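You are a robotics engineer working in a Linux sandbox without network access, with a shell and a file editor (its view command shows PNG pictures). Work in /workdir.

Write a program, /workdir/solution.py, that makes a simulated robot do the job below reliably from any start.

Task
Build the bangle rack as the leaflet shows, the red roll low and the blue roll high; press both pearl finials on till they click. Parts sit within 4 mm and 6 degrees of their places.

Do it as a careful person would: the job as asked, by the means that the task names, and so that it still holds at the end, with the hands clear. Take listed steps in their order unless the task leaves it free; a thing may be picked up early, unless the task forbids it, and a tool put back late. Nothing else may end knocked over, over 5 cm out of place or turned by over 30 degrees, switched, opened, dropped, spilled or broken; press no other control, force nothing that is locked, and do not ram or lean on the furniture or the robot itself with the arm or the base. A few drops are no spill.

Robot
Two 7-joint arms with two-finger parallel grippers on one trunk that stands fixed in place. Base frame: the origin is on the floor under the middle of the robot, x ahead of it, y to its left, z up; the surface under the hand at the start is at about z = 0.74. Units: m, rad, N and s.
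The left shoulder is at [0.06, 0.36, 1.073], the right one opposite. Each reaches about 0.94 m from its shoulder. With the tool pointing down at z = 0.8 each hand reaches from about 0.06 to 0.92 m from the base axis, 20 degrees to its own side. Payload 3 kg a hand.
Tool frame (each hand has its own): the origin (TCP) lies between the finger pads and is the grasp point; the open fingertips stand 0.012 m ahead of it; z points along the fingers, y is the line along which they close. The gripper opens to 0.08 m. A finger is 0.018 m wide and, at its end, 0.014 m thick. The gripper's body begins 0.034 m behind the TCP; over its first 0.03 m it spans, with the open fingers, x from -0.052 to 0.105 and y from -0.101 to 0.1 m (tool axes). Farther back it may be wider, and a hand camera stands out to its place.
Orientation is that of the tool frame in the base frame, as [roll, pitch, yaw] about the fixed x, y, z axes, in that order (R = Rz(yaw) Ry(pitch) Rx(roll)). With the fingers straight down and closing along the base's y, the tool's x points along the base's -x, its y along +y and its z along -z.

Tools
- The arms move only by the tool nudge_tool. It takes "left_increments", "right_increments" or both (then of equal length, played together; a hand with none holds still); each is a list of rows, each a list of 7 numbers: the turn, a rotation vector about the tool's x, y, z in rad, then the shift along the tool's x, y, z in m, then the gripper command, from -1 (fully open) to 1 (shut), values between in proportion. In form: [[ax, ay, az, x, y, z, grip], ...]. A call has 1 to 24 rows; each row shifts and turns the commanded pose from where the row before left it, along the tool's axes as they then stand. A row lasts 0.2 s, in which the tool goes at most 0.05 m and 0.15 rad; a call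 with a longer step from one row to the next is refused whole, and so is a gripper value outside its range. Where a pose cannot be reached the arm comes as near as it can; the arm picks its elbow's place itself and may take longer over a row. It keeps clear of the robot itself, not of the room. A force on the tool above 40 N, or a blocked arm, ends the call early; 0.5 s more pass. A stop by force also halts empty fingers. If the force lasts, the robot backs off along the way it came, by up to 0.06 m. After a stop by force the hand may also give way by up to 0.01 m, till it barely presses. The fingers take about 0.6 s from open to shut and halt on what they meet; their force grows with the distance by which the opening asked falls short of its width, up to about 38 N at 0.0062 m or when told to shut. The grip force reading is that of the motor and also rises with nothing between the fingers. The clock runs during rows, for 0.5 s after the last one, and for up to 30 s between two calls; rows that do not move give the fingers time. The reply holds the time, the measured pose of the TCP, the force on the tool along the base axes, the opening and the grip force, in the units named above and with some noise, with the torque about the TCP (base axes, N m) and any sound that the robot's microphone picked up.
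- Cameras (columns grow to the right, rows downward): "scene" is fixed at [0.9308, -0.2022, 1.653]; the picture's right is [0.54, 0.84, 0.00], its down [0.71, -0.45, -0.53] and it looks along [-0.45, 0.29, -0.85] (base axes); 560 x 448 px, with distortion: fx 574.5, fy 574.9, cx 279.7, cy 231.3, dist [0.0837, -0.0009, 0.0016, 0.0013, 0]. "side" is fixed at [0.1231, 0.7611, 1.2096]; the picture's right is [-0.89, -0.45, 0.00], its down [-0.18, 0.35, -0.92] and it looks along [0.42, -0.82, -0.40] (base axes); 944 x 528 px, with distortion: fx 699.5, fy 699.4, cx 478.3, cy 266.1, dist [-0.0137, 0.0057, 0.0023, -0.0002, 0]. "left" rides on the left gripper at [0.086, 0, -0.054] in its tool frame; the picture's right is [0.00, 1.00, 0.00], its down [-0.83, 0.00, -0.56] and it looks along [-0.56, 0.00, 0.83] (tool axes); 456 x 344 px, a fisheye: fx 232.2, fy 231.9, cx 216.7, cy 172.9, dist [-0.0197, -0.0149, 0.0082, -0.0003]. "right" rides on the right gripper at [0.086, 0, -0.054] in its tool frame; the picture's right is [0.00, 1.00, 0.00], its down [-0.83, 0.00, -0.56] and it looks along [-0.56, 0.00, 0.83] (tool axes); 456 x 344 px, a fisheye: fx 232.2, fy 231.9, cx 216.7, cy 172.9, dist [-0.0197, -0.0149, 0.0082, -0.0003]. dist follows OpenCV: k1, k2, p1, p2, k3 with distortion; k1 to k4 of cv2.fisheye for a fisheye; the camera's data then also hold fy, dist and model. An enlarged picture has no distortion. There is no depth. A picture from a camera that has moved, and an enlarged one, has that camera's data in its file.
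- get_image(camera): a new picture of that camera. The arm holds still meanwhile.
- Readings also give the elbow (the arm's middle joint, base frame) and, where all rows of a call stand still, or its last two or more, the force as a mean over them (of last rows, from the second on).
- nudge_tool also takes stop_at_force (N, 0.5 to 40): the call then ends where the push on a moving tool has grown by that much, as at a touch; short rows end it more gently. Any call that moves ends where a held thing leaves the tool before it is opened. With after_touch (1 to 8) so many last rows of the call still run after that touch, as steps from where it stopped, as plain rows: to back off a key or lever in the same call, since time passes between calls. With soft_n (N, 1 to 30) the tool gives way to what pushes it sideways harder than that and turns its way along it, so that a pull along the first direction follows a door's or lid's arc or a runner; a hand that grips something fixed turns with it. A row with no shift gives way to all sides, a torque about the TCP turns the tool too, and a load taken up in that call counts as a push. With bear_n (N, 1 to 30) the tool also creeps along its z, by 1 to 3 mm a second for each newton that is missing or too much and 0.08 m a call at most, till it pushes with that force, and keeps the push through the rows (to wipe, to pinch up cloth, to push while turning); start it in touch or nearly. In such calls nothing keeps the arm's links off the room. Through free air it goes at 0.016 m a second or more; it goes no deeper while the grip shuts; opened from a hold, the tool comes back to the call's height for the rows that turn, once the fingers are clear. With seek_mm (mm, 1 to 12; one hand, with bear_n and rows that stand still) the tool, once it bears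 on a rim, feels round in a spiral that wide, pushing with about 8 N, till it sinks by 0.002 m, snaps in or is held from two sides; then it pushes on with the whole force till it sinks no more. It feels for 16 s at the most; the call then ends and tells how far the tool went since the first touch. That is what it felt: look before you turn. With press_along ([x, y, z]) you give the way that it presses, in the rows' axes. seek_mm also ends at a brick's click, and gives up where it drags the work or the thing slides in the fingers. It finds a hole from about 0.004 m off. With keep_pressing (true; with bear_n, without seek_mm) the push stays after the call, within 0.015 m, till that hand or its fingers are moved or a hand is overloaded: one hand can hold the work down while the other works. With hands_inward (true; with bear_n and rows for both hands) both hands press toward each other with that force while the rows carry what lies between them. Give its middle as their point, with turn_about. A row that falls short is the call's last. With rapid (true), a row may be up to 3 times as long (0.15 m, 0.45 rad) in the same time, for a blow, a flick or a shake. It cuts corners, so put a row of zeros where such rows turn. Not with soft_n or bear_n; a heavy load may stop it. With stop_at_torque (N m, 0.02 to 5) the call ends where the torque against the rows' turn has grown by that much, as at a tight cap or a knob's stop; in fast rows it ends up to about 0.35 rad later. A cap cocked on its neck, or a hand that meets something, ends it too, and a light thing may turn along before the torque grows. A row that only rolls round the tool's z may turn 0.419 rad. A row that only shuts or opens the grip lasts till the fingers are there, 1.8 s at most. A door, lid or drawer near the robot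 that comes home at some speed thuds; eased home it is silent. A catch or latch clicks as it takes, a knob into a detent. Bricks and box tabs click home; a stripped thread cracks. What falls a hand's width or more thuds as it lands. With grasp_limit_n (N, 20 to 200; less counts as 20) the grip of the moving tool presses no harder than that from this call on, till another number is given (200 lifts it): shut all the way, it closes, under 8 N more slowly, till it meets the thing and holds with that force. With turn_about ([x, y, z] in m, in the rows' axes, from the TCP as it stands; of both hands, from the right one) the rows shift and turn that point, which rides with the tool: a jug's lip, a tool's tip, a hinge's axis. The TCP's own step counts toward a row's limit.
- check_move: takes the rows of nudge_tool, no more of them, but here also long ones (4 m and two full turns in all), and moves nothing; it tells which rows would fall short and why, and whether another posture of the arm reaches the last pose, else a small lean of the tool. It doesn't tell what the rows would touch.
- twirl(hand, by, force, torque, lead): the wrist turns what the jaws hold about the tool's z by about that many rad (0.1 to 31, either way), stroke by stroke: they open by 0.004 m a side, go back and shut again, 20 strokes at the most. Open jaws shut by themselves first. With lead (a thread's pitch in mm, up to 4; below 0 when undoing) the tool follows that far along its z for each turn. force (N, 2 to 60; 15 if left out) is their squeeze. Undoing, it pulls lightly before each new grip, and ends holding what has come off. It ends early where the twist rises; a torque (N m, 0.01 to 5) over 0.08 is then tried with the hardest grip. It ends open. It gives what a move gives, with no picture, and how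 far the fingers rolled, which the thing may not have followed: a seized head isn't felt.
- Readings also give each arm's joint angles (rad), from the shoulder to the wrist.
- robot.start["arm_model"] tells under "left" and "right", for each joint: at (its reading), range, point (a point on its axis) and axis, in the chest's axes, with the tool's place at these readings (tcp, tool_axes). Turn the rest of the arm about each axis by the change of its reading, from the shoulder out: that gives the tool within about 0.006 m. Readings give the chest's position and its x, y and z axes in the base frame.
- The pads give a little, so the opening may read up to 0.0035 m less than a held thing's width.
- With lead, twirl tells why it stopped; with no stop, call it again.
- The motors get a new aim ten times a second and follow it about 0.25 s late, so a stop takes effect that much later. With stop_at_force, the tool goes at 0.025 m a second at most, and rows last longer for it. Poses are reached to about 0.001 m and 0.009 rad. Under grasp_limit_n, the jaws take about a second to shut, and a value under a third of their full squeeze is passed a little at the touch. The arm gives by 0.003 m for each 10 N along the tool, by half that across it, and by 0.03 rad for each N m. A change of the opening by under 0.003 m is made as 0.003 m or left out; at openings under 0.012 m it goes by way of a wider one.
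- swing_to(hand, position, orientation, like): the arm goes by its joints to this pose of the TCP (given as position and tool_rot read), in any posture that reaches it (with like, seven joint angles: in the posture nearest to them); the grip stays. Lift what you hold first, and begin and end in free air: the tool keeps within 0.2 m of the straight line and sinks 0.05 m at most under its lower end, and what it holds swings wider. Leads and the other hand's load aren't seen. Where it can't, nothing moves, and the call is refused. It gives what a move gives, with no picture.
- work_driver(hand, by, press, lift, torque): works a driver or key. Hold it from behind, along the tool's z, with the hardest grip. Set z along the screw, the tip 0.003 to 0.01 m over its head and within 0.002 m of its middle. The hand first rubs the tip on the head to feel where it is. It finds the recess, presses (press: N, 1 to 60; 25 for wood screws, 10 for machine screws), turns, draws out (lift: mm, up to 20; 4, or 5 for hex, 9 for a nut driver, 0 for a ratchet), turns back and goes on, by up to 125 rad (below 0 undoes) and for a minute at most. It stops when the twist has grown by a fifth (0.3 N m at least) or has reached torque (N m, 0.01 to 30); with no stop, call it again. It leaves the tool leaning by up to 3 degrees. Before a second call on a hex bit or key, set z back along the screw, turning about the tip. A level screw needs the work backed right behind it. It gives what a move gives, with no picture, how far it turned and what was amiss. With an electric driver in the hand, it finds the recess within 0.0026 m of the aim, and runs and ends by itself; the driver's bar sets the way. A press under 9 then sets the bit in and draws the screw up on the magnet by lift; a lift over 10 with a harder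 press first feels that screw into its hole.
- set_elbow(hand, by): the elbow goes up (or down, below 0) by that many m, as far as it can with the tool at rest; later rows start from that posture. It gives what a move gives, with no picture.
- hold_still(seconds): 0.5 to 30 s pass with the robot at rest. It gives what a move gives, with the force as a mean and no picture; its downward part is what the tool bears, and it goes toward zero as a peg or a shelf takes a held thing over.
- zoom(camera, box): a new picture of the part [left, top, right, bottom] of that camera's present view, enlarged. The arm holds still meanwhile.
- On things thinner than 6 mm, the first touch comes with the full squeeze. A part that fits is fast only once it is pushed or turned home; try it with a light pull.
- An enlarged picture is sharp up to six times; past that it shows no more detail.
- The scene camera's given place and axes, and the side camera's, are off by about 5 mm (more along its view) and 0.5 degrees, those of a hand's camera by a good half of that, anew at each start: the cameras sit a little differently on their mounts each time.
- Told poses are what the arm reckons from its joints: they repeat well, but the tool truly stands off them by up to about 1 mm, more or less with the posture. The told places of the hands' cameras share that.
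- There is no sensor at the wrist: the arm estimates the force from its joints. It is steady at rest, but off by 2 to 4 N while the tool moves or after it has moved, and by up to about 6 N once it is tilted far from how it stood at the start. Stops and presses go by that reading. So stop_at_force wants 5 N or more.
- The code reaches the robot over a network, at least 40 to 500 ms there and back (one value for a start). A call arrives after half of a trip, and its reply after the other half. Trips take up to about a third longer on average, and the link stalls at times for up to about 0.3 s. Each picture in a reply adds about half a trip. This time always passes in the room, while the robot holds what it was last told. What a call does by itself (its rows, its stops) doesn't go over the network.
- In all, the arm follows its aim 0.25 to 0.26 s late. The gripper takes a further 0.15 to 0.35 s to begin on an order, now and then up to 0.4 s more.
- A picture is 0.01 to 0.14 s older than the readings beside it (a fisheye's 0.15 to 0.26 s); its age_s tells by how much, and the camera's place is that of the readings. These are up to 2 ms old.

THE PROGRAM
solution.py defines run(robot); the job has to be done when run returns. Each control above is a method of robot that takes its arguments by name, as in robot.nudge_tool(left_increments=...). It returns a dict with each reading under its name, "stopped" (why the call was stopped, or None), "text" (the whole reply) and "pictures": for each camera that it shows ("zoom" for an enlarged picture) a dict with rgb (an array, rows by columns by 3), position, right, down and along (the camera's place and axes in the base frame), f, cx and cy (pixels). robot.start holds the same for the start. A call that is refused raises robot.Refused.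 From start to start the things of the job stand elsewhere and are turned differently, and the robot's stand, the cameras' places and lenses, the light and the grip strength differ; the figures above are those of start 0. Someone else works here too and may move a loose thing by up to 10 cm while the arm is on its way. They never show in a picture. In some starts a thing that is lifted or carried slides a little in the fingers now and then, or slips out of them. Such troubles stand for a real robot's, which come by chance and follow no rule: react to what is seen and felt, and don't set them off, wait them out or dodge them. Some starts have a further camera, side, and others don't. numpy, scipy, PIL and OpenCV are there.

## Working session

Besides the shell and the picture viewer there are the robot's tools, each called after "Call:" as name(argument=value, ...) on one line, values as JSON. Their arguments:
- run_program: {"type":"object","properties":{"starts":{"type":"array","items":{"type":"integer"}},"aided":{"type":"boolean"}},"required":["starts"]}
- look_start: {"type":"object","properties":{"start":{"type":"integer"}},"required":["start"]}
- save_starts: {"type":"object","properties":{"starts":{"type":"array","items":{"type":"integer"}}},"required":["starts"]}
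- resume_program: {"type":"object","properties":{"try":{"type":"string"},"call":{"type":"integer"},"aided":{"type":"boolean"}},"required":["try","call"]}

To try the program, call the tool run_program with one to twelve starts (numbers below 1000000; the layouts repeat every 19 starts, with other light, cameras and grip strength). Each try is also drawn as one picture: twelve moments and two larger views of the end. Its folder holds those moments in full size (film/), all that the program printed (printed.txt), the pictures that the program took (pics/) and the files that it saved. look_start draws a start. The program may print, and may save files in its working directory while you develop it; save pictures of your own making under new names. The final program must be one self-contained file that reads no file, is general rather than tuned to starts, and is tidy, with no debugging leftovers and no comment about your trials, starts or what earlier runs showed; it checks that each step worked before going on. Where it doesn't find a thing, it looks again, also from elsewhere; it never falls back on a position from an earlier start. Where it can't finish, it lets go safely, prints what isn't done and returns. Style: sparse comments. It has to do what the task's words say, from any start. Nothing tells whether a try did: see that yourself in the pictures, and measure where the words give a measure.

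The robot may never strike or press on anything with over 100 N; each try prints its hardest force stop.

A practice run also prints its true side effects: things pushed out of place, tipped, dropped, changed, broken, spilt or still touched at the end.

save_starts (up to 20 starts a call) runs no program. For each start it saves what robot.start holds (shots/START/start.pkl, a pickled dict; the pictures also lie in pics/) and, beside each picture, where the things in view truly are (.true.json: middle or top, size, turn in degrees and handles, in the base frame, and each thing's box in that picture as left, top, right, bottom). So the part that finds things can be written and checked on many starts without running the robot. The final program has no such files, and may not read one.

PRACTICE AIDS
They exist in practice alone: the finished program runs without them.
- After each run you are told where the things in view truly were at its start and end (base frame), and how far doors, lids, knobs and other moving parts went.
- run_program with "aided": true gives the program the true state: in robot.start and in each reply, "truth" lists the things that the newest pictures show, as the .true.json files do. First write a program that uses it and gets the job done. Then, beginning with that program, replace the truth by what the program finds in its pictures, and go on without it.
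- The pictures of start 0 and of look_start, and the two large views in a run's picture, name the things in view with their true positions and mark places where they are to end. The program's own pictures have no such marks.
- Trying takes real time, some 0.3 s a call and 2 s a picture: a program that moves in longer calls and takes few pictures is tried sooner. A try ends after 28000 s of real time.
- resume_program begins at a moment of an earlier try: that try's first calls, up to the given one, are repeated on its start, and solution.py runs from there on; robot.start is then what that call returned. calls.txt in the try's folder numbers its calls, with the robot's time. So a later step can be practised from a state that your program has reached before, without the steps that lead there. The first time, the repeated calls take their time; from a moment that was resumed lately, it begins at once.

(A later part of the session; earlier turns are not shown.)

Call:
run_program(starts=[3,4,5,6,7,8,9,10,13,14,15,17], aided=true)

```text
start 3: the program ran to its end; ended at 549 s after 384 calls; force stops 0; side effects: none; picture: runs/016_start3/film.png
truly, at the start (base frame, m): rack end middle [0.583, 0.09, 0.822], turned -90.0 degrees; rack end middle [0.573, -0.21, 0.822], turned 90.0 degrees; tie rail middle [0.428, -0.06, 0.766], turned -90.0 degrees; bangle roll middle [0.443, 0.2, 0.767], turned -123.0 degrees; bangle roll middle [0.558, -0.295, 0.77], turned 0.0 degrees; pearl finial middle [0.421, 0.07, 0.76], turned -61.0 degrees; pearl finial middle [0.542, -0.338, 0.76], turned -60.0 degrees; rack plinth middle [0.538, -0.06, 0.763], turned -90.0 degrees; grey work board middle [0.538, -0.06, 0.755], turned -90.0 degrees
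truly, at the end (base frame, m): rack end middle [0.543, 0.015, 0.826], turned -90.0 degrees; rack end middle [0.543, -0.135, 0.826], turned -90.0 degrees; tie rail middle [0.538, -0.06, 0.855], turned -90.0 degrees; bangle roll middle [0.496, -0.06, 0.839], turned -90.0 degrees; bangle roll middle [0.58, -0.061, 0.879], turned 90.0 degrees; pearl finial middle [0.598, 0.016, 0.897], turned -37.0 degrees; pearl finial middle [0.598, -0.135, 0.897], turned -59.0 degrees
the rack is built

start 4: the program ran to its end; ended at 826 s after 430 calls; force stops 0; side effects: none; picture: runs/016_start4/film.png
truly, at the start (base frame, m): rack end middle [0.483, 0.19, 0.822], turned -90.0 degrees; rack end middle [0.473, -0.11, 0.822], turned 90.0 degrees; tie rail middle [0.328, 0.04, 0.766], turned -90.0 degrees; bangle roll middle [0.533, 0.44, 0.755], turned 169.0 degrees; bangle roll middle [0.474, -0.246, 0.766], turned 70.0 degrees; pearl finial middle [0.324, 0.259, 0.76], turned 107.0 degrees; pearl finial middle [0.344, -0.083, 0.76], turned 69.0 degrees; bangle rack leaflet middle [0.718, -0.032, 0.873], turned -87.0 degrees; rack plinth middle [0.438, 0.04, 0.763], turned -90.0 degrees; grey work board middle [0.438, 0.04, 0.755], turned -90.0 degrees
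truly, at the end (base frame, m): rack end middle [0.443, 0.115, 0.826], turned -90.0 degrees; rack end middle [0.443, -0.035, 0.827], turned -90.0 degrees; tie rail middle [0.438, 0.04, 0.855], turned -90.0 degrees; bangle roll middle [0.397, 0.039, 0.839], turned 90.0 degrees; bangle roll middle [0.48, 0.04, 0.879], turned 90.0 degrees; pearl finial middle [0.498, 0.116, 0.897], turned 107.0 degrees; pearl finial middle [0.498, -0.035, 0.897], turned 114.0 degrees
trouble: the red roll is no longer where it lay | trouble: the blue roll is no longer where it lay | trouble: the right hand does not reach its aim | the rack is built

start 5: the program ran to its end; ended at 620 s after 440 calls; force stops 0; side effects: none; picture: runs/016_start5/film.png
truly, at the start (base frame, m): rack end middle [0.533, 0.14, 0.822], turned -90.0 degrees; rack end middle [0.523, -0.16, 0.822], turned 90.0 degrees; tie rail middle [0.378, -0.01, 0.766], turned -90.0 degrees; bangle roll middle [0.508, 0.225, 0.77], turned 0.0 degrees; bangle roll middle [0.48, -0.302, 0.765], turned -104.0 degrees; pearl finial middle [0.489, 0.171, 0.76], turned -12.0 degrees; pearl finial middle [0.602, -0.062, 0.76], turned -116.0 degrees; bangle rack leaflet middle [0.779, -0.084, 0.873], turned -80.0 degrees; rack plinth middle [0.488, -0.01, 0.763], turned -90.0 degrees; grey work board middle [0.488, -0.01, 0.755], turned -90.0 degrees
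truly, at the end (base frame, m): rack end middle [0.493, 0.065, 0.827], turned -90.0 degrees; rack end middle [0.493, -0.085, 0.826], turned -90.0 degrees; tie rail middle [0.488, -0.01, 0.855], turned -90.0 degrees; bangle roll middle [0.447, -0.011, 0.839], turned -90.0 degrees; bangle roll middle [0.53, -0.01, 0.879], turned -90.0 degrees; pearl finial middle [0.548, 0.064, 0.897], turned -81.0 degrees; pearl finial middle [0.548, -0.085, 0.897], turned -62.0 degrees
trouble: the finial is no longer where it lay | the rack is built

start 6: the program ran to its end; ended at 1116 s after 684 calls; force stops 0; side effects: none; picture: runs/016_start6/film.png
truly, at the start (base frame, m): rack end middle [0.633, 0.19, 0.822], turned -90.0 degrees; rack end middle [0.623, -0.11, 0.822], turned 90.0 degrees; tie rail middle [0.478, 0.04, 0.766], turned -90.0 degrees; bangle roll middle [0.509, 0.25, 0.767], turned 97.0 degrees; bangle roll middle [0.614, -0.235, 0.767], turned -105.0 degrees; pearl finial middle [0.459, 0.278, 0.76], turned 4.0 degrees; pearl finial middle [0.424, -0.215, 0.748], turned 51.0 degrees; rack plinth middle [0.588, 0.04, 0.763], turned -90.0 degrees; grey work board middle [0.588, 0.04, 0.755], turned -90.0 degrees; bangle rack leaflet middle [0.877, -0.069, 0.873], turned -101.0 degrees
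truly, at the end (base frame, m): rack end middle [0.594, 0.115, 0.826], turned -90.0 degrees; rack end middle [0.594, -0.035, 0.826], turned -90.0 degrees; tie rail middle [0.588, 0.04, 0.855], turned -90.0 degrees; bangle roll middle [0.546, 0.039, 0.839], turned 90.0 degrees; bangle roll middle [0.63, 0.039, 0.879], turned -90.0 degrees; pearl finial middle [0.649, 0.115, 0.897], turned 8.0 degrees; pearl finial middle [0.653, -0.047, 0.782], turned 18.0 degrees
trouble: the finial is no longer where it lay | trouble: the finial is no longer where it lay | trouble: the finial does not go into its place | trouble: there is no room to take the finial | trouble: there is no room to take the finial | trouble: there is no room to take the finial | trouble: there is no room to take the finial | stopped: there is no room to take the finial | not done: finial

start 7: the program ran to its end; ended at 617 s after 375 calls; force stops 0; side effects: none; picture: runs/016_start7/film.png
truly, at the start (base frame, m): rack end middle [0.533, 0.19, 0.822], turned -90.0 degrees; rack end middle [0.523, -0.11, 0.822], turned 90.0 degrees; tie rail middle [0.378, 0.04, 0.766], turned -90.0 degrees; bangle roll middle [0.433, 0.398, 0.756], turned -109.0 degrees; bangle roll middle [0.424, -0.206, 0.77], turned -161.0 degrees; pearl finial middle [0.364, -0.113, 0.76], turned 97.0 degrees; pearl finial middle [0.612, -0.136, 0.76], turned -108.0 degrees; rack plinth middle [0.488, 0.04, 0.763], turned -90.0 degrees; grey work board middle [0.488, 0.04, 0.755], turned -90.0 degrees; bangle rack leaflet middle [0.781, 0.081, 0.873], turned -88.0 degrees
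truly, at the end (base frame, m): rack end middle [0.493, 0.115, 0.827], turned -90.0 degrees; rack end middle [0.493, -0.035, 0.827], turned -90.0 degrees; tie rail middle [0.488, 0.04, 0.855], turned -90.0 degrees; bangle roll middle [0.446, 0.041, 0.839], turned -90.0 degrees; bangle roll middle [0.53, 0.039, 0.879], turned -90.0 degrees; pearl finial middle [0.548, -0.035, 0.897], turned 96.0 degrees; pearl finial middle [0.548, 0.115, 0.897], turned -109.0 degrees
the rack is built

start 8: the program ran to its end; ended at 793 s after 599 calls; force stops 0; side effects: none; picture: runs/016_start8/film.png
truly, at the start (base frame, m): rack end middle [0.683, 0.09, 0.822], turned -90.0 degrees; rack end middle [0.673, -0.21, 0.822], turned 90.0 degrees; tie rail middle [0.528, -0.06, 0.766], turned -90.0 degrees; bangle roll middle [0.517, 0.37, 0.755], turned -153.0 degrees; bangle roll middle [0.523, -0.324, 0.767], turned 76.0 degrees; pearl finial middle [0.5, -0.044, 0.76], turned 39.0 degrees; pearl finial middle [0.765, -0.252, 0.76], turned 128.0 degrees; rack plinth middle [0.638, -0.06, 0.763], turned -90.0 degrees; grey work board middle [0.638, -0.06, 0.755], turned -90.0 degrees
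truly, at the end (base frame, m): rack end middle [0.644, 0.015, 0.826], turned -90.0 degrees; rack end middle [0.644, -0.135, 0.826], turned -90.0 degrees; tie rail middle [0.528, -0.059, 0.766], turned -90.0 degrees; bangle roll middle [0.517, 0.37, 0.755], turned -153.0 degrees; bangle roll middle [0.526, -0.325, 0.767], turned 76.0 degrees; pearl finial middle [0.5, -0.044, 0.76], turned 39.0 degrees; pearl finial middle [0.765, -0.252, 0.76], turned 128.0 degrees
 tie rail does not go into its place | trouble: the tie rail does not go into its place | trouble: the tie rail does not go into its place | trouble: the tie rail does not go into its place | trouble: the tie rail does not go into its place | trouble: the tie rail does not go into its place | stopped: the tie rail does not go into its place | not done: tie rail, red roll, blue roll, finial, finial

start 9: the program ran to its end; ended at 1382 s after 1011 calls; force stops 0; side effects: none; picture: runs/016_start9/film.png
truly, at the start (base frame, m): rack end middle [0.583, 0.19, 0.822], turned -90.0 degrees; rack end middle [0.573, -0.11, 0.822], turned 90.0 degrees; tie rail middle [0.428, 0.04, 0.766], turned -90.0 degrees; bangle roll middle [0.626, 0.418, 0.755], turned -61.0 degrees; bangle roll middle [0.649, 0.036, 0.767], turned -88.0 degrees; pearl finial middle [0.407, -0.092, 0.76], turned -139.0 degrees; pearl finial middle [0.531, -0.177, 0.76], turned 15.0 degrees; rack plinth middle [0.538, 0.04, 0.763], turned -90.0 degrees; grey work board middle [0.538, 0.04, 0.755], turned -90.0 degrees; bangle rack leaflet middle [0.826, 0.091, 0.873], turned -97.0 degrees
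truly, at the end (base frame, m): rack end middle [0.543, 0.115, 0.827], turned -90.0 degrees; rack end middle [0.543, -0.035, 0.826], turned -90.0 degrees; tie rail middle [0.539, 0.04, 0.855], turned -90.0 degrees; bangle roll middle [0.497, 0.04, 0.839], turned -90.0 degrees; bangle roll middle [0.581, 0.04, 0.879], turned -90.0 degrees; pearl finial middle [0.598, 0.114, 0.897], turned -110.0 degrees; pearl finial middle [0.598, -0.035, 0.897], turned -14.0 degrees
trouble: the finial did not stay on its peg | trouble: the finial is not to be found | trouble: the finial is not to be found | trouble: the finial is not to be found | trouble: the finial is not to be found | trouble: the finial is not to be found | stopped: the finial is not to be found | not done: finial

start 10: the program ran to its end; ended at 723 s after 420 calls; force stops 0; side effects: none; picture: runs/016_start10/film.png
truly, at the start (base frame, m): rack end middle [0.633, 0.09, 0.822], turned -90.0 degrees; rack end middle [0.623, -0.21, 0.822], turned 90.0 degrees; tie rail middle [0.478, -0.06, 0.766], turned -90.0 degrees; bangle roll middle [0.596, 0.193, 0.767], turned 137.0 degrees; bangle roll middle [0.519, -0.309, 0.767], turned -25.0 degrees; pearl finial middle [0.449, 0.133, 0.76], turned 142.0 degrees; pearl finial middle [0.463, -0.182, 0.76], turned 50.0 degrees; rack plinth middle [0.588, -0.06, 0.763], turned -90.0 degrees; grey work board middle [0.588, -0.06, 0.755], turned -90.0 degrees; bangle rack leaflet middle [0.897, -0.072, 0.873], turned -88.0 degrees
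truly, at the end (base frame, m): rack end middle [0.594, 0.015, 0.826], turned -90.0 degrees; rack end middle [0.593, -0.135, 0.826], turned -90.0 degrees; tie rail middle [0.588, -0.06, 0.855], turned -90.0 degrees; bangle roll middle [0.547, -0.06, 0.839], turned 90.0 degrees; bangle roll middle [0.63, -0.06, 0.879], turned -90.0 degrees; pearl finial middle [0.649, 0.016, 0.897], turned -149.0 degrees; pearl finial middle [0.648, -0.135, 0.897], turned 36.0 degrees
trouble: the finial is no longer where it lay | the rack is built

start 13: the program ran to its end; ended at 534 s after 376 calls; force stops 0; side effects: none; picture: runs/016_start13/film.png
truly, at the start (base frame, m): rack end middle [0.633, 0.09, 0.822], turned -90.0 degrees; rack end middle [0.623, -0.21, 0.822], turned 90.0 degrees; tie rail middle [0.478, -0.06, 0.766], turned -90.0 degrees; bangle roll middle [0.573, 0.136, 0.767], turned 167.0 degrees; bangle roll middle [0.532, -0.26, 0.767], turned -169.0 degrees; pearl finial middle [0.706, -0.032, 0.76], turned 39.0 degrees; pearl finial middle [0.655, -0.337, 0.76], turned 154.0 degrees; rack plinth middle [0.588, -0.06, 0.763], turned -90.0 degrees; grey work board middle [0.588, -0.06, 0.755], turned -90.0 degrees; bangle rack leaflet middle [0.9, -0.121, 0.873], turned -86.0 degrees
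truly, at the end (base frame, m): rack end middle [0.593, 0.015, 0.826], turned -90.0 degrees; rack end middle [0.593, -0.135, 0.826], turned -90.0 degrees; tie rail middle [0.588, -0.059, 0.855], turned -90.0 degrees; bangle roll middle [0.547, -0.06, 0.839], turned 90.0 degrees; bangle roll middle [0.63, -0.059, 0.879], turned -90.0 degrees; pearl finial middle [0.648, -0.134, 0.897], turned 39.0 degrees; pearl finial middle [0.648, 0.016, 0.897], turned 140.0 degrees
the rack is built

start 14: the program ran to its end; ended at 665 s after 428 calls; force stops 0; side effects: none; picture: runs/016_start14/film.png
truly, at the start (base frame, m): rack end middle [0.583, 0.09, 0.822], turned -90.0 degrees; rack end middle [0.573, -0.21, 0.822], turned 90.0 degrees; tie rail middle [0.428, -0.06, 0.766], turned -90.0 degrees; bangle roll middle [0.436, 0.142, 0.767], turned -177.0 degrees; bangle roll middle [0.528, -0.354, 0.765], turned 82.0 degrees; pearl finial middle [0.403, 0.004, 0.76], turned 177.0 degrees; pearl finial middle [0.422, -0.18, 0.76], turned -72.0 degrees; rack plinth middle [0.538, -0.06, 0.763], turned -90.0 degrees; grey work board middle [0.538, -0.06, 0.755], turned -90.0 degrees; bangle rack leaflet middle [0.855, -0.056, 0.873], turned -106.0 degrees
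truly, at the end (base frame, m): rack end middle [0.543, 0.015, 0.826], turned -90.0 degrees; rack end middle [0.543, -0.135, 0.826], turned -90.0 degrees; tie rail middle [0.539, -0.06, 0.855], turned -90.0 degrees; bangle roll middle [0.497, -0.06, 0.839], turned -90.0 degrees; bangle roll middle [0.58, -0.059, 0.879], turned 90.0 degrees; pearl finial middle [0.598, 0.015, 0.897], turned -154.0 degrees; pearl finial middle [0.598, -0.135, 0.897], turned -101.0 degrees
trouble: the blue roll is no longer where it lay | trouble: the blue roll is no longer where it lay | trouble: the blue roll is no longer where it lay | the rack is built

start 15: the program ran to its end; ended at 1278 s after 740 calls; force stops 0; side effects: none; picture: runs/016_start15/film.png
truly, at the start (base frame, m): rack end middle [0.683, 0.09, 0.822], turned -90.0 degrees; rack end middle [0.673, -0.21, 0.822], turned 90.0 degrees; tie rail middle [0.528, -0.06, 0.766], turned -90.0 degrees; bangle roll middle [0.59, 0.145, 0.767], turned -12.0 degrees; bangle roll middle [0.572, -0.333, 0.767], turned 87.0 degrees; pearl finial middle [0.72, 0.261, 0.748], turned 47.0 degrees; pearl finial middle [0.748, -0.161, 0.76], turned 60.0 degrees; rack plinth middle [0.638, -0.06, 0.763], turned -90.0 degrees; grey work board middle [0.638, -0.06, 0.755], turned -90.0 degrees
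truly, at the end (base frame, m): rack end middle [0.644, 0.015, 0.827], turned -90.0 degrees; rack end middle [0.644, -0.135, 0.826], turned -90.0 degrees; tie rail middle [0.639, -0.059, 0.855], turned -90.0 degrees; bangle roll middle [0.596, -0.06, 0.839], turned -90.0 degrees; bangle roll middle [0.681, -0.061, 0.879], turned 90.0 degrees; pearl finial middle [0.72, 0.261, 0.748], turned 47.0 degrees; pearl finial middle [0.699, -0.135, 0.897], turned 58.0 degrees
e: the tie rail does not go into its place | trouble: the finial is no longer where it lay | trouble: the finial is no longer where it lay | trouble: the finial is no longer where it lay | trouble: the fingers did not close on the finial | trouble: the finial is no longer where it lay | trouble: the finial is no longer where it lay | stopped: the finial is no longer where it lay | not done: finial

start 17: the program ran to its end; ended at 760 s after 484 calls; force stops 0; side effects: none; picture: runs/016_start17/film.png
truly, at the start (base frame, m): rack end middle [0.683, 0.19, 0.822], turned -90.0 degrees; rack end middle [0.673, -0.11, 0.822], turned 90.0 degrees; tie rail middle [0.528, 0.04, 0.766], turned -90.0 degrees; bangle roll middle [0.711, 0.314, 0.767], turned 155.0 degrees; bangle roll middle [0.639, -0.354, 0.755], turned 155.0 degrees; pearl finial middle [0.787, 0.128, 0.749], turned -157.0 degrees; pearl finial middle [0.76, 0.007, 0.76], turned 151.0 degrees; rack plinth middle [0.638, 0.04, 0.763], turned -90.0 degrees; grey work board middle [0.638, 0.04, 0.755], turned -90.0 degrees
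truly, at the end (base frame, m): rack end middle [0.643, 0.115, 0.826], turned -90.0 degrees; rack end middle [0.643, -0.034, 0.827], turned -90.0 degrees; tie rail middle [0.638, 0.041, 0.855], turned -90.0 degrees; bangle roll middle [0.596, 0.04, 0.839], turned 90.0 degrees; bangle roll middle [0.68, 0.04, 0.879], turned 90.0 degrees; pearl finial middle [0.787, 0.128, 0.749], turned -157.0 degrees; pearl finial middle [0.698, -0.033, 0.897], turned 151.0 degrees
 hand was stopped: stopped in row 4 (right hand): th | trouble: there is no room to take the finial | trouble: there is no room to take the finial | trouble: there is no room to take the finial | trouble: there is no room to take the finial | trouble: there is no room to take the finial | trouble: there is no room to take the finial | stopped: there is no room to take the finial | not done: finial
```

```bash
cd /workdir/runs; grep -n "" 016_start8/notes.txt | sed -n 1,60p | cut -c1-200
```

```text
1:#23 t37 touch True tool [ 0.3 -0.1 33.8] F [-1.5 -0.5  1.1]
2:#25 t40 calibrate left sh 0.97 board [-0.2 -0.7  1. ] [ 0.  0. -3.]
3:#53 t82 touch True tool [ 0.1  0.3 34.6] F [-1.   0.1  1.7]
4:#55 t85 calibrate right sh 0.93 board [-0.4  0.1  0.5] [ 0. -0.  2.]
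5:#63 t94 spot True left end L16 sh 0.43 est [ 44.5 149.4  71.2] err [-0.5 -0.6  1.2] yaw -90.0 tilt 0
6:#63 t94 spot True right end L16 sh 0.79 est [  34.1 -150.3   71.1] err [-0.9 -0.3  1.1] yaw 90.0 tilt 0
7:#63 t94 spot True tie rail L16 sh 0.79 est [-111.3   -0.3   13.3] err [-1.3 -0.3 -0.7] yaw -90.0 tilt 0
8:#63 t94 spot True red roll L16 sh 0.24 est [-122.4  430.     0.3] err [-1.4 -0.  -2.7] yaw -153.0 tilt 78
9:#63 t94 spot True blue roll L16 sh 0.24 est [-112.8 -264.6   13.1] err [-0.8  0.4 -1.9] yaw 76.0 tilt 11
10:      hole n2 tilt 71 dark 0.000 h 7.1 miss 0.1
11:#69 t104 study_finial True finial L18 sh 1.00 est [ 126.5 -191.9    7.1] err [-0.5  0.1 -0.9] yaw 128.0 tilt 0 hole 0.0
12:#69 t104 spot True finial L18 sh 1.00 est [ 126.5 -191.9    7.1] err [-0.5  0.1 -0.9] yaw 128.0 tilt 0
13:      hole n2 tilt 57 dark 0.162 h 8.0 miss 0.5
14:#79 t119 study_finial True finial L20 sh 0.88 est [-137.7   16.1    8. ] err [0.3 0.1 0. ] yaw 38.0 tilt 0 hole 0.0
15:#79 t119 spot True finial L20 sh 0.88 est [-137.7   16.1    8. ] err [0.3 0.1 0. ] yaw 38.0 tilt 0
16:#79 t119 clear_ahead  cpu1.6
17:#88 t134 study True left end L22 sh 0.75 est [ 44.7 149.7  70.7] err [-0.3 -0.3  0.7] yaw -90.0 tilt 0 off 85.0
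18:#88 take left end left c0.21 hand [ 66.7 149.6 103.7  -0.   -0.   -0.2] w0.030 to [ 0. 75.] t0
19:#100 t151 check_hold left end L24 sh 0.91 est [ 44.9 150.5 101.1] err [-0.1  0.5  0.1] yaw -90.0 tilt 0 tool [ 66.7 150.7 134.2] F [-1.2  0.1 -2.9] w 0.0078 grip [47.3  0.3 96.1]
20:#103 t154 check_hold left end L25 sh 0.95 est [  4.6  75.3 112.3] err [0.6 0.3 0.3] yaw -90.0 tilt 0 tool [ 26.4  75.5 145.5] F [-0.9 -0.1 -1.2] w 0.0078 grip [47.3  0.3 96.1]
21:#104 t154 seen_goal L26 sh 1.00 shift [-0.  0.  0.]
22:#107 t160 touch True tool [ 26.7  75.  108. ] F [-1.1 -1.3  0.6]
23:#109 t162 check_hold left end L27 sh 0.97 est [ 4.8 75.  74.9] err [-0.2 -0.  -0.1] yaw -90.0 tilt 0 tool [ 26.7  75.1 108. ] F [-1.3 -1.2  0.4] w 0.0078 grip [47.3  0.3 96.1]
24:#122 t181 study True left end L29 sh 0.81 est [ 4.1 74.7 75. ] err [-0.9 -0.3  1. ] yaw -90.0 tilt 0 off 1.2
25:>> done: left end
26:#122 t181 clear_ahead  cpu1.6
27:#133 t200 study True right end L31 sh 0.73 est [  34.6 -149.8   71.1] err [-0.4  0.2  1.1] yaw 90.0 tilt 0 off 179.8
28:#133 take right end right c0.91 hand [  12.5 -150.   104.     3.1   -0.    -0.2] w0.030 to [  0. -75.] t0
29:#145 t216 check_hold right end L33 sh 0.96 est [  34.6 -150.8  100.5] err [-0.4 -0.8 -0.5] yaw 90.0 tilt 0 tool [  13.  -150.3  134.2] F [1.3 0.9 1.5] w 0.0078 grip [47.1  0.8 96.7]
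30:#149 t225 check_hold right end L34 sh 0.97 est [  5.6 -75.1 112.2] err [-0.4 -0.1  0.2] yaw -90.0 tilt 0 tool [ 27.4 -75.6 145.6] F [1.  1.6 0.5] w 0.0078 grip [47.2  0.9 96.4]
31:#150 t225 seen_goal L35 sh 1.00 shift [-1.2 -0.1 -0.1]
32:#153 t231 touch True tool [ 26.2 -75.  108.3] F [1.4 0.4 1.7]
33:#155 t232 check_hold right end L36 sh 1.00 est [  3.9 -74.7  75.3] err [-0.1  0.3  0.3] yaw -90.0 tilt 0 tool [ 25.7 -75.2 108.5] F [3.2 0.8 2. ] w 0.0078 grip [47.3  0.8 96.1]
34:#168 t251 study True right end L38 sh 0.79 est [  4.4 -75.2  75. ] err [-0.6 -0.2  1. ] yaw -90.0 tilt 0 off 1.0
35:>> done: right end
36:#168 t251 clear_ahead  cpu1.8
37:#178 t269 study True tie rail L40 sh 0.90 est [-110.6   -0.2   15.5] err [-0.6 -0.2  1.5] yaw -90.0 tilt 0 off 141.1
38:#178 take tie rail right c0.62 hand [-110.6  -12.2   17.4    1.6   -0.    -0. ] w0.020 to [0. 0.] t0
39:#190 t286 check_hold tie rail L42 sh 0.98 est [-111.2   -1.    45.8] err [-0.2 -1.   2.8] yaw -90.0 tilt 1 tool [-110.5  -13.3   48.4] F [-0.1  0.6  0. ] w 0.0036 grip [-12.1   0.6  16.5]
40:#193 t290 check_hold tie rail L43 sh 0.97 est [  0.1  -0.8 151.3] err [-0.9 -0.8  2.3] yaw -90.0 tilt 1 tool [  0.8 -13.  153.6] F [0.5 1.7 0. ] w 0.0036 grip [-11.8   0.7  16.5]
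41:#194 t290 seen_goal L44 sh 0.71 shift [-0.4 -0.3  0.2]
42:#197 t296 touch True tool [  0.2 -12.3 107.7] F [-0.3 -0.5  1.1]
43:#199 t298 check_hold tie rail L45 sh 0.99 est [ -0.7  -0.2 107.5] err [-0.7 -1.2  4.5] yaw -90.0 tilt 0 tool [  0.2 -12.4 108. ] F [-0.8 -0.4  2. ] w 0.0036 grip [-11.9   0.9  14.8]
44:#202 t300 check_hold tie rail L46 sh 0.99 est [ -1.1  -0.1 120.4] err [-1.1 -1.1  5.4] yaw -90.0 tilt 1 tool [ -0.1 -12.3 119.8] F [-0.5  0.6  0.2] w 0.0036 grip [-12.    1.   13.7]
45:#203 t300 seen_goal L47 sh 0.80 shift [-0.2  0.  -0.1]
46:#206 t306 touch True tool [  0.8 -11.8 107.8] F [-0.5  2.3  2.4]
47:#208 t308 check_hold tie rail L48 sh 0.99 est [ -0.3   0.5 108.2] err [-1.3 -0.5  5.2] yaw -90.0 tilt 0 tool [  0.8 -11.7 107.8] F [-0.6  2.4  2.4] w 0.0036 grip [-12.    1.   13.8]
48:#211 t310 check_hold tie rail L49 sh 0.97 est [ -0.3   0.4 120.6] err [-1.3 -1.6  5.6] yaw -90.0 tilt 0 tool [  0.8 -11.8 119.8] F [ 0.1 -0.9  1.3] w 0.0036 grip [-12.    1.1  13.4]
49:#212 t310 seen_goal L50 sh 0.78 shift [0.3 0.2 0.1]
50:#215 t315 touch True tool [  1.6 -11.2 120.4] F [2.  0.9 1.9]
51:#217 t316 check_hold tie rail L51 sh 0.98 est [  0.6   1.2 120.3] err [-0.4 -0.8  4.3] yaw -90.0 tilt 0 tool [  1.6 -11.1 120.4] F [1.8 0.9 2.1] w 0.0036 grip [-12.    0.9  14.3]
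52:#220 t319 check_hold tie rail L52 sh 0.93 est [  0.9   1.1 130.5] err [-0.1 -0.9  3.5] yaw -90.0 tilt 0 tool [  1.6 -11.3 132.1] F [0.3 0.4 2.1] w 0.0036 grip [-12.    0.7  15.8]
53:#221 t319 seen_goal L53 sh 0.62 shift [0.3 0.6 0.4]
54:#224 t325 touch True tool [  0.6 -11.6 108.1] F [0.3 0.4 2.9]
55:#226 t326 check_hold tie rail L54 sh 1.00 est [ -0.4   0.7 108. ] err [-1.4 -1.3  5. ] yaw -90.0 tilt 0 tool [  0.6 -11.6 108.1] F [0.3 0.4 2.8] w 0.0036 grip [-11.9   0.9  14.4]
56:>> trouble: the tie rail does not go into its place
57:#230 t330 check_hold tie rail L55 sh 0.97 est [ -0.5   0.7 138.9] err [-0.5 -1.3  2.9] yaw -90.0 tilt 0 tool [  0.3 -11.7 140.4] F [0.6 1.5 1.9] w 0.0036 grip [-11.9   0.7  15.8]
58:#233 t335 check_hold tie rail L56 sh 1.00 est [-110.4   -0.2   38.2] err [-0.4 -1.2  2.2] yaw -90.0 tilt 0 tool [-109.7  -12.7   40.4] F [0.6 0.6 0. ] w 0.0036 grip [-11.9   0.6  16.6]
59:#234 t338 touch True tool [-109.2  -12.6   18.8] F [-1.   0.4 -1.2]
60:#237 t343 recover 
```

```bash
cd /workdir/runs; sed -n '/done: blue/,$p' 016_start6/notes.txt | cut -c1-200 | head -75
```

```text
>> done: blue roll
      hole n2 tilt 175 dark 0.050 h 8.6 miss 0.2
#309 t502 study_finial True finial L67 sh 1.00 est [-127.6  238.1    8.6] err [1.4 0.1 0.6] yaw 4.0 tilt 0 hole 0.0
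#309 take finial left c0.56 hand [-127.6  238.1   13.3    0.5    0.     0. ] w0.034 to [60. 75.] t0
>> trouble: the finial is no longer where it lay
#316 t518 recover 
      hole n2 tilt 67 dark 0.000 h 8.0 miss 0.1
#328 t536 study_finial True finial L71 sh 1.00 est [-83.5 204.8   8. ] err [ 1.5 -0.2  0. ] yaw 10.0 tilt 0 hole 0.0
#328 t536 spot True finial L71 sh 1.00 est [-83.5 204.8   8. ] err [ 1.5 -0.2  0. ] yaw 10.0 tilt 0
      hole n2 tilt 68 dark 0.000 h 8.3 miss 0.2
#338 t554 study_finial True finial L73 sh 1.00 est [-83.5 204.8   8.3] err [ 1.5 -0.2  0.3] yaw 10.0 tilt 0 hole 0.0
#338 take finial left c0.42 hand [-83.5 204.8  13.3   0.5   0.    0. ] w0.034 to [60. 75.] t0
#350 t575 check_hold finial L75 sh 1.00 est [-83.1 205.2  39. ] err [ 0.9  0.2 -1. ] yaw 9.0 tilt 6 tool [-84.6 204.3  44.2] F [ 1.9  0.8 -0.3] w 0.0164 grip [-1.7 -0.   5.2]
#353 t582 check_hold finial L76 sh 1.00 est [ 60.5  74.5 165.5] err [ 0.5  0.5 -0.5] yaw 9.0 tilt 6 tool [ 58.8  73.5 170.9] F [ 1.1 -0.3  1.1] w 0.0164 grip [-1.9  0.   5.3]
#354 t582 seen_goal L77 sh 0.92 shift [ 0.1  0.3 -0.2]
#357 t587 touch True tool [ 59.3  73.7 151.4] F [ 0.6 -0.2  3. ]
#359 t588 check_hold finial L78 sh 1.00 est [ 60.4  75.1 145.7] err [ 0.4  0.1 -1.3] yaw 9.0 tilt 6 tool [ 58.7  74.1 151.3] F [ 1.6 -0.2  2.9] w 0.0164 grip [-2.  -0.   5.6]
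   #360 nudge_tool ['heard: snap']
#360 t590 touch False tool [ 59.6  73.1 149. ] F [-0.9 -0.7 19.7]
>> done: finial
      hole n2 tilt 115 dark 1.789 h 9.0 miss 0.6
#375 t612 study_finial True finial L81 sh 0.94 est [-161.7 -256.    -3. ] err [ 2.3 -1.   1. ] yaw 51.0 tilt 120 hole 120.0
#375 take finial right c8.87 hand [-161.7 -256.     1.3    0.     0.     0. ] w0.034 to [ -30. -350.] t120
#385 t626 check_hold finial L83 sh 1.00 est [-162.2 -256.2   26.7] err [ 1.8 -1.2  0.7] yaw 51.0 tilt 120 tool [-162.4 -256.1   31.9] F [0.8 0.4 1.2] w 0.0168 grip [-0.2 -0.1  5.2]
#388 t631 check_hold finial L84 sh 1.00 est [ -29.6 -350.1    7.8] err [ 1.4 -1.1  0.8] yaw 21.0 tilt 120 tool [ -29.8 -349.8   13.1] F [1.2 1.1 1.6] w 0.0168 grip [-0.3 -0.1  5.3]
#389 t633 touch True tool [ -30.1 -349.9    2. ] F [1.3 1.4 1.8]
      hole n2 tilt 116 dark 2.008 h 9.1 miss 0.4
#402 t653 study_finial True finial L86 sh 0.92 est [ -29.5 -349.8   -2.9] err [ 2.5 -0.8  1.1] yaw 21.0 tilt 120 hole 120.0
#402 take finial right c6.20 hand [ -29.6 -346.5    4.9    1.6   -0.     0.4] w0.034 to [ -30. -350.] t78
#414 t673 check_hold finial L88 sh 1.00 est [ -29.4 -349.2   26.9] err [ 2.6 -0.2 -0.1] yaw 21.0 tilt 120 tool [ -29.6 -346.8   34.3] F [ 1.6  1.2 -0.5] w 0.0164 grip [-0.7 -0.   7.8]
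#417 t677 check_hold finial L89 sh 1.00 est [ -30.5 -349.8    7.3] err [ 2.5 -0.8 -0.7] yaw -6.0 tilt 78 tool [ -30.7 -353.2   14.4] F [ 1.8 -1.2  0.8] w 0.0164 grip [-0.9 -0.1  7.8]
#418 t680 touch True tool [ -30.  -353.5    3.8] F [ 2.5 -0.5  2.6]
      hole n2 tilt 98 dark 1.000 h 9.3 miss 0.5
#430 t697 study_finial True finial L91 sh 1.00 est [ -28.4 -350.1   -2.7] err [ 1.6 -1.1  0.3] yaw -5.0 tilt 77 hole 98.0
#430 take finial right c6.06 hand [ -28.4 -350.1    5.8    1.6    0.     0. ] w0.034 to [ -30. -350.] t78
#442 t718 check_hold finial L93 sh 1.00 est [ -27.9 -351.3   27.7] err [ 2.1 -1.3 -0.3] yaw -6.0 tilt 78 tool [ -28.  -351.8   36. ] F [0.6 0.1 0.3] w 0.0161 grip [-0.4 -0.1  8.3]
#445 t722 check_hold finial L94 sh 1.00 est [ -29.4 -349.6    7. ] err [ 2.6 -1.6 -0. ] yaw -15.0 tilt 58 tool [ -29.5 -353.1   14.7] F [1.1 1.2 1.6] w 0.0161 grip [-0.6 -0.1  8.4]
#446 t724 touch True tool [ -29.8 -353.1    4.2] F [0.9 0.2 1.2]
#453 t734 study_finial False finial L95 sh 0.10 est [ -29.7 -349.6   -3.5] err [  2.3 -27.6   0.5] yaw 16.0 tilt 120 hole 78.0
      hole n2 tilt 120 dark 2.144 h 9.2 miss 0.5
#464 t749 study_finial True finial L98 sh 1.00 est [ -30.5 -321.    -2.8] err [1.5 1.  1.2] yaw 16.0 tilt 120 hole 120.0
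#464 t749 spot True finial L98 sh 1.00 est [ -30.5 -321.    -2.8] err [1.5 1.  1.2] yaw 16.0 tilt 120
      hole n2 tilt 120 dark 2.120 h 9.4 miss 0.4
#474 t767 study_finial True finial L100 sh 1.00 est [ -30.6 -321.2   -2.6] err [1.4 0.8 1.4] yaw 16.0 tilt 120 hole 120.0
#474 take finial right c6.23 hand [ -30.6 -324.5    5.2    1.6   -0.    -0.4] w0.034 to [ -30. -350.] t78
#486 t788 check_hold finial L102 sh 1.00 est [ -30.2 -322.    27.7] err [1.8 0.  0.7] yaw 16.0 tilt 120 tool [ -30.3 -326.8   35.2] F [1.9 0.5 1.9] w 0.0161 grip [-1.5 -0.1  8.7]
#489 t792 check_hold finial L103 sh 1.00 est [ -29.9 -350.7    7.2] err [2.1 1.3 0.2] yaw -4.0 tilt 78 tool [ -30.  -349.2   15.9] F [1.5 0.1 1.4] w 0.0161 grip [-1.4 -0.1  8.7]
#490 t794 touch True tool [ -29.8 -349.     5.6] F [1.5 0.1 2.9]
      hole n2 tilt 75 dark 0.368 h 9.1 miss 0.5
#502 t813 study_finial True finial L105 sh 1.00 est [ -30.9 -350.2   -2.9] err [2.1 0.8 0.1] yaw -3.0 tilt 77 hole 0.0
#502 take finial right c0.46 hand [ -30.9 -350.2    1.4    2.6    0.     0. ] w0.034 to [ 60. -75.] t0
>> trouble: the finial is no longer where it lay
#509 t828 recover 
      hole n2 tilt 75 dark 0.303 h 9.4 miss 0.8
#521 t847 study_finial True finial L109 sh 1.00 est [ -31.1 -350.1   -2.6] err [1.9 0.9 0.4] yaw -3.0 tilt 77 hole 0.0
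#521 t847 spot True finial L109 sh 1.00 est [ -31.1 -350.1   -2.6] err [1.9 0.9 0.4] yaw -3.0 tilt 77
      hole n2 tilt 75 dark 0.352 h 9.3 miss 0.6
#531 t865 study_finial True finial L111 sh 1.00 est [ -30.8 -350.2   -2.7] err [2.2 0.8 0.3] yaw -3.0 tilt 77 hole 0.0
#531 take finial right c0.53 hand [ -30.8 -350.2    1.6   -0.5    0.     0. ] w0.034 to [ 60. -75.] t0
#541 t878 check_hold finial L113 sh 0.88 est [ -31.1 -350.7   26. ] err [1.9 0.3 0. ] yaw -4.0 tilt 76 tool [ -31.4 -350.4   31.1] F [1.6 0.9 0.6] w 0.0164 grip [-0.4 -0.1  5.1]
#544 t884 check_hold finial L114 sh 0.96 est [ 59.9 -75.2 166. ] err [-0.1  0.8 -0. ] yaw -4.0 tilt 76 tool [ 59.7 -74.9 171. ] F [2.2 0.4 4.6] w 0.0164 grip [-0.4 -0.2  5. ]
#545 t884 seen_goal L115 sh 1.00 shift [ 0.3  0.3 -0.1]
#548 t889 touch True tool [ 60.5 -74.  158.6] F [1.6 1.2 2.6]
#550 t890 check_hold finial L116 sh 0.92 est [ 59.9 -75.1 153.7] err [-0.1  0.9 -0.3] yaw -4.0 tilt 75 tool [ 59.6 -74.7 158.8] F [1.7 0.7 3.2] w 0.0164 grip [-0.5 -0.3  5. ]
#553 t893 check_hold finial L117 sh 0.88 est [ 60.  -75.4 165.7] err [ 1.   0.6 -0.3] yaw -4.0 tilt 75 tool [ 59.7 -74.9 170.8] F [0.3 0.4 1.5] w 0.0164 grip [-0.5 -0.3  5.1]
#554 t893 seen_goal L118 sh 1.00 shift [ 0.6  0.3 -0.1]
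#557 t898 touch True tool [ 60.9 -73.2 158.6] F [ 1.8 -1.4  2.9]
#559 t899 check_hold finial L119 sh 0.92 est [ 60.4 -74.5 153.7] err [ 0.4  0.5 -0.3] yaw -4.0 tilt 75 tool [ 60.2 -74.1 158.7] F [1.9 0.  2.7] w 0.0164 grip [-0.4 -0.3  5. ]
#562 t901 check_hold finial L120 sh 0.88 est [ 60.2 -74.6 165.7] err [0.2 1.4 0.7] yaw -4.0 tilt 75 tool [ 60.  -74.2 170.7] F [1.6 2.8 2.2] w 0.0164 grip [-0.4 -0.3  5. ]
#563 t901 seen_goal L121 sh 1.00 shift [ 0.4  0.3 -0.1]
#566 t906 touch True tool [ 60.3 -74.1 158.6] F [0.8 0.7 4.9]
   #567 nudge_tool ['the right tool went since the first touch: [-0.0003, -0.003, 0.0]']
#567 t924 seek tool [ 60.7 -76.6 158.3]
#569 t925 check_hold finial L122 sh 0.88 est [ 60.8 -77.  153.4] err [-0.2  1.  -0.6] yaw -5.0 tilt 75 tool [ 60.6 -76.6 158.3] F [-0.2  1.   8.7] w 0.0164 grip [-0.4 -0.3  4.8]
#574 t929 check_hold finial L123 sh 0.88 est [ 61.3 -77.8 165. ] err [ 1.3  1.2 -0. ] yaw -6.0 tilt 75 tool [ 60.8 -77.3 170. ] F [1.7 0.3 1.6] w 0.0164 grip [-0.7 -0.3  5. ]
```

```bash
cd /workdir/runs; sed -n '/#574 /,$p' 016_start6/notes.txt | cut -c1-200 | head -22; echo ======; sed -n '/done: blue/,$p' 016_start9/notes.txt | cut -c1-200 | head -32
```

```text
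#574 t929 check_hold finial L123 sh 0.88 est [ 61.3 -77.8 165. ] err [ 1.3  1.2 -0. ] yaw -6.0 tilt 75 tool [ 60.8 -77.3 170. ] F [1.7 0.3 1.6] w 0.0164 grip [-0.7 -0.3  5. ]
#575 t929 seen_goal L124 sh 1.00 shift [ 0.9 -0.  -0.1]
#578 t934 touch True tool [ 60.5 -74.  158.6] F [1.4 0.2 4.3]
   #579 nudge_tool ['the right tool went since the first touch: [-0.0007, -0.0026, -0.0003]']
#579 t951 seek tool [ 59.5 -76.8 158.5]
#581 t953 check_hold finial L125 sh 0.96 est [ 59.9 -77.1 153.8] err [-0.1  0.9 -0.2] yaw -6.0 tilt 73 tool [ 59.5 -76.7 158.4] F [0.1 1.2 8.6] w 0.0164 grip [-0.5 -0.2  4.5]
>> trouble: the finial does not go into its place
#587 t958 check_hold finial L126 sh 0.96 est [ 60.3 -77.  186.6] err [0.3 1.  0.6] yaw -6.0 tilt 73 tool [ 60.1 -76.7 191.1] F [ 2.5 -0.4  1.7] w 0.0164 grip [-0.3 -0.2  4.5]
#588 t962 touch True tool [ 60.4 -76.4 158.4] F [ 3.9  0.6 -0.2]
   #589 nudge_tool ['heard: thud']
#590 t965 recover 
#598 t978 study_finial False finial L128 sh 0.50 est [-20.4  47.9  30. ] err [ -81.4  -27.1 -115. ] yaw 8.0 tilt 0 hole 0.0
#601 t980 study_finial False finial L129 sh 0.25 est [-20.4  22.3  30. ] err [-85.4 109.3   0. ] yaw 18.0 tilt 105 hole 0.0
#606 t988 study_finial False finial L130 sh 0.08 est [-20.4 -39.8  30. ] err [-85.4  47.2   0. ] yaw 18.0 tilt 105 hole 0.0
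#609 t991 study_finial False finial L131 sh 0.12 est [-20.4  -5.1  30. ] err [-85.4  81.9   0. ] yaw 18.0 tilt 105 hole 0.0
#609 t991 spot False finial L131 sh 0.12 
#619 t1008 study_finial False finial L133 sh 0.55 est [-29.7 -59.8  30. ] err [-94.7  27.2   0. ] yaw 18.0 tilt 105 hole 0.0
#622 t1011 study_finial False finial L134 sh 0.28 est [-29.7  18.7  30. ] err [-94.7 105.7   0. ] yaw 18.0 tilt 105 hole 0.0
#625 t1013 study_finial False finial L135 sh 0.25 est [-29.7  -5.1  30. ] err [-94.7  81.9   0. ] yaw 18.0 tilt 105 hole 0.0
#628 t1016 study_finial False finial L136 sh 0.19 est [-29.7 -25.1  30. ] err [-94.7  61.9   0. ] yaw 18.0 tilt 105 hole 0.0
#628 t1016 spot False finial L136 sh 0.19 
      hole n2 tilt 104 dark 2.360 h 9.4 miss 0.5
======
>> done: blue roll
      hole n2 tilt 69 dark 0.000 h 8.0 miss 0.1
#316 t441 study_finial True finial L70 sh 1.00 est [  -7.3 -216.8    8. ] err [-0.3  0.2  0. ] yaw 15.0 tilt 0 hole 0.0
#316 take finial right c0.48 hand [  -7.3 -216.8   13.3    0.     0.     0. ] w0.034 to [ 60. -75.] t0
#328 t456 check_hold finial L72 sh 0.91 est [  -7.1 -216.6   39.5] err [ 0.9  0.4 -0.5] yaw 14.0 tilt 4 tool [  -7.5 -216.8   43.4] F [ 0.  -0.2 -0.2] w 0.0163 grip [-0.4  0.2  3.9]
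#331 t461 check_hold finial L73 sh 1.00 est [ 59.2 -74.5 166.2] err [ 1.2 -0.5 -0.8] yaw -16.0 tilt 4 tool [ 58.8 -74.5 170. ] F [-0.5 -0.9  0.8] w 0.0163 grip [-0.3  0.2  3.9]
#332 t461 seen_goal L74 sh 1.00 shift [ 0.9 -0.4  0. ]
#335 t465 touch True tool [ 61.1 -74.3 150.1] F [ 0.1 -0.8  2.3]
#337 t466 check_hold finial L75 sh 1.00 est [ 60.9 -75.  146.1] err [ 0.9  0.  -0.9] yaw -16.0 tilt 4 tool [ 60.7 -75.2 149.8] F [ 0.8 -0.9  1.6] w 0.0163 grip [-0.   0.3  3.8]
#338 t468 touch False tool [ 62.  -73.8 149.2] F [-2.6 -0.5 22.2]
   #345 nudge_tool ['heard: snap', 'stopped in row 11 (right hand): TOUCH']
#345 t478 touch True tool [ 61.9 -74.4 165.2] F [ 0.2 -1.   1.5]
>> done: finial
      hole n2 tilt 68 dark 0.000 h 8.0 miss 0.3
#357 t494 study_finial True finial L78 sh 1.00 est [-131.1 -131.5    8. ] err [-0.1  0.5  0. ] yaw -138.0 tilt 0 hole 0.0
#357 take finial left c0.75 hand [-131.1 -131.5   13.3    0.     0.     0. ] w0.034 to [60. 75.] t0
#370 t514 check_hold finial L80 sh 1.00 est [-129.2 -132.3   38.1] err [ 1.8 -0.3 -0.9] yaw -140.0 tilt 0 tool [-130.4 -132.2   43.5] F [ 0.8 -0.3 -3.4] w 0.0168 grip [-1.2 -0.1  5.3]
#374 t522 check_hold finial L81 sh 1.00 est [ 59.9  76.  166.3] err [ 0.9  1.  -0.7] yaw -109.0 tilt 0 tool [ 58.6  75.5 171.9] F [ 0.6 -1.1 -1.3] w 0.0168 grip [-1.4 -0.2  5.6]
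#375 t522 seen_goal L82 sh 0.89 shift [ 1.   0.2 -0. ]
#378 t527 touch True tool [ 60.2  74.  150.9] F [ 0.1 -0.9  0.2]
#380 t528 check_hold finial L83 sh 1.00 est [ 60.6  75.  145.3] err [ 0.6  1.  -0.7] yaw -110.0 tilt 0 tool [ 59.3  74.5 150.9] F [ 0.  -1.  -0.5] w 0.0168 grip [-1.4 -0.2  5.6]
   #381 nudge_tool ['heard: snap']
#381 t530 touch False tool [ 61.1  73.3 149.2] F [-2.  -0.6 18.9]
>> trouble: the finial did not stay on its peg
#386 t535 recover 
#393 t542 study_finial False finial L86 sh 0.15 est [84.9 60.5  8. ] err [  24.9  -13.5 -137. ] yaw -110.0 tilt 0 hole 0.0
#398 t548 study_finial False finial L87 sh 0.03 est [-31.2  -2.   30. ] err [ -91.2   73.  -115. ] yaw -14.0 tilt 0 hole 0.0
#401 t550 study_finial False finial L88 sh 0.08 est [-31.2  23.6  30. ] err [ -91.2  -50.4 -115. ] yaw -110.0 tilt 0 hole 0.0
#401 t550 spot False finial L88 sh 0.08 
#405 t556 spot False finial L89 sh 0.08 
#412 t565 study_finial False finial L91 sh 0.00 est [ 56.5 -26.8  30. ] err [  -3.5   48.2 -115. ] yaw -14.0 tilt 0 hole 0.0
#418 t574 study_finial False finial L92 sh 0.00 est [ 194.3 -175.1   -4. ] err [ 134.3 -100.1 -149. ] yaw -14.0 tilt 0 hole 0.0
```

```bash
cd /workdir/runs; sed -n '/done: finial/,$p' 016_start15/notes.txt | cut -c1-170 | grep -v -E "spot|recover" | head -40; echo ======; sed -n '/done: finial/,$p' 016_start17/notes.txt | cut -c1-260 | head -16
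```

```text
>> done: finial
      hole n2 tilt 119 dark 2.839 h 12.7 miss 1.5
#559 t920 study_finial True finial L133 sh 0.77 est [ 82.1 317.    0.7] err [ 0.1 -4.   4.7] yaw 47.0 tilt 120 hole 120.0
#559 take finial left c6.37 hand [ 85.4 313.9   7.8  -0.8  -0.    0.6] w0.034 to [ 50. 390.] t78
>> trouble: the finial is no longer where it lay
#586 t974 study_finial False finial L138 sh 0.27 est [ 15.8 -60.7  31.4] err [ -45.2   14.3 -113.6] yaw 58.0 tilt 0 hole 0.0
      hole n2 tilt 117 dark 2.806 h 12.7 miss 1.6
#597 t996 study_finial True finial L140 sh 0.75 est [ 82.  316.8   0.7] err [-0.  -4.2  4.7] yaw 47.0 tilt 120 hole 120.0
      hole n2 tilt 119 dark 2.805 h 12.7 miss 1.4
#607 t1016 study_finial True finial L142 sh 0.75 est [ 82.  317.1   0.7] err [ 0.  -3.9  4.7] yaw 47.0 tilt 120 hole 120.0
#607 take finial left c7.27 hand [ 83.3 315.9   9.   -3.9  -0.   -0.2] w0.034 to [ 50. 390.] t78
>> trouble: the finial is no longer where it lay
#634 t1076 study_finial False finial L147 sh 0.23 est [ 15.4 -60.9  31.7] err [ -45.6   14.1 -113.3] yaw 58.0 tilt 0 hole 0.0
      hole n2 tilt 117 dark 2.827 h 13.1 miss 1.5
#645 t1098 study_finial True finial L149 sh 0.81 est [ 82.1 316.9   1.1] err [ 0.1 -4.1  5.1] yaw 47.0 tilt 120 hole 120.0
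      hole n2 tilt 119 dark 2.832 h 12.8 miss 1.7
#655 t1118 study_finial True finial L151 sh 0.77 est [ 82.2 317.    0.8] err [ 0.2 -4.   4.8] yaw 47.0 tilt 120 hole 120.0
#655 take finial left c7.39 hand [ 82.2 317.    9.3  -0.8   0.    0. ] w0.034 to [ 50. 390.] t120
>> trouble: the finial is no longer where it lay
      hole n2 tilt 119 dark 2.817 h 12.6 miss 1.5
#674 t1152 study_finial True finial L155 sh 0.75 est [ 82.3 317.    0.6] err [ 0.3 -4.   4.6] yaw 47.0 tilt 120 hole 120.0
      hole n2 tilt 117 dark 2.804 h 12.5 miss 1.5
#684 t1172 study_finial True finial L157 sh 0.75 est [ 82.2 317.3   0.5] err [ 0.2 -3.7  4.5] yaw 47.0 tilt 120 hole 120.0
#684 take finial left c7.84 hand [ 84.3 315.5   7.   -0.7  -0.    0.4] w0.034 to [ 50. 390.] t78
>> trouble: the fingers did not close on the finial
      hole n2 tilt 119 dark 2.796 h 11.9 miss 1.4
#705 t1210 study_finial True finial L160 sh 0.73 est [ 82.2 317.2  -0.1] err [ 0.2 -3.8  3.9] yaw 47.0 tilt 120 hole 120.0
#705 take finial left c7.93 hand [ 80.2 319.1   6.4  -0.8  -0.   -0.4] w0.034 to [ 50. 390.] t120
>> trouble: the finial is no longer where it lay
      hole n2 tilt 117 dark 2.800 h 12.6 miss 1.6
#724 t1246 study_finial True finial L164 sh 0.77 est [ 82.1 317.1   0.6] err [ 0.1 -3.9  4.6] yaw 47.0 tilt 120 hole 120.0
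      hole n2 tilt 119 dark 2.812 h 12.3 miss 1.7
#734 t1265 study_finial True finial L166 sh 0.79 est [ 82.3 317.1   0.3] err [ 0.3 -3.9  4.3] yaw 47.0 tilt 120 hole 120.0
#734 take finial left c8.39 hand [ 82.3 317.1   8.8   0.3   0.    0. ] w0.034 to [ 50. 390.] t120
>> trouble: the finial is no longer where it lay
>> stopped: the finial is no longer where it lay
>> not done: finial
======
>> done: finial
      hole n2 tilt 62 dark 0.002 h 9.1 miss 0.1
#422 t641 study_finial True finial L91 sh 1.00 est [149.   88.2  -2.9] err [0.  0.2 0.1] yaw -157.0 tilt 13 hole 0.0
#422 t641 spot True finial L91 sh 1.00 est [149.   88.2  -2.9] err [0.  0.2 0.1] yaw -157.0 tilt 13
      hole n2 tilt 66 dark 0.011 h 9.0 miss 0.3
#432 t658 study_finial True finial L93 sh 1.00 est [149.1  88.3  -3. ] err [0.1 0.3 0. ] yaw -157.0 tilt 13 hole 0.0
>> trouble: there is no room to take the finial
#433 t662 recover 
      hole n2 tilt 63 dark 0.009 h 9.0 miss 0.2
#442 t677 study_finial True finial L95 sh 1.00 est [148.9  88.   -3. ] err [-0.1  0.   0. ] yaw -157.0 tilt 13 hole 0.0
>> trouble: there is no room to take the finial
#443 t680 recover 
      hole n2 tilt 63 dark 0.003 h 9.2 miss 0.2
#452 t696 study_finial True finial L97 sh 1.00 est [148.8  88.2  -2.8] err [-0.2  0.2  0.2] yaw -157.0 tilt 13 hole 0.0
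>> trouble: there is no room to take the finial
#453 t699 recover 
```

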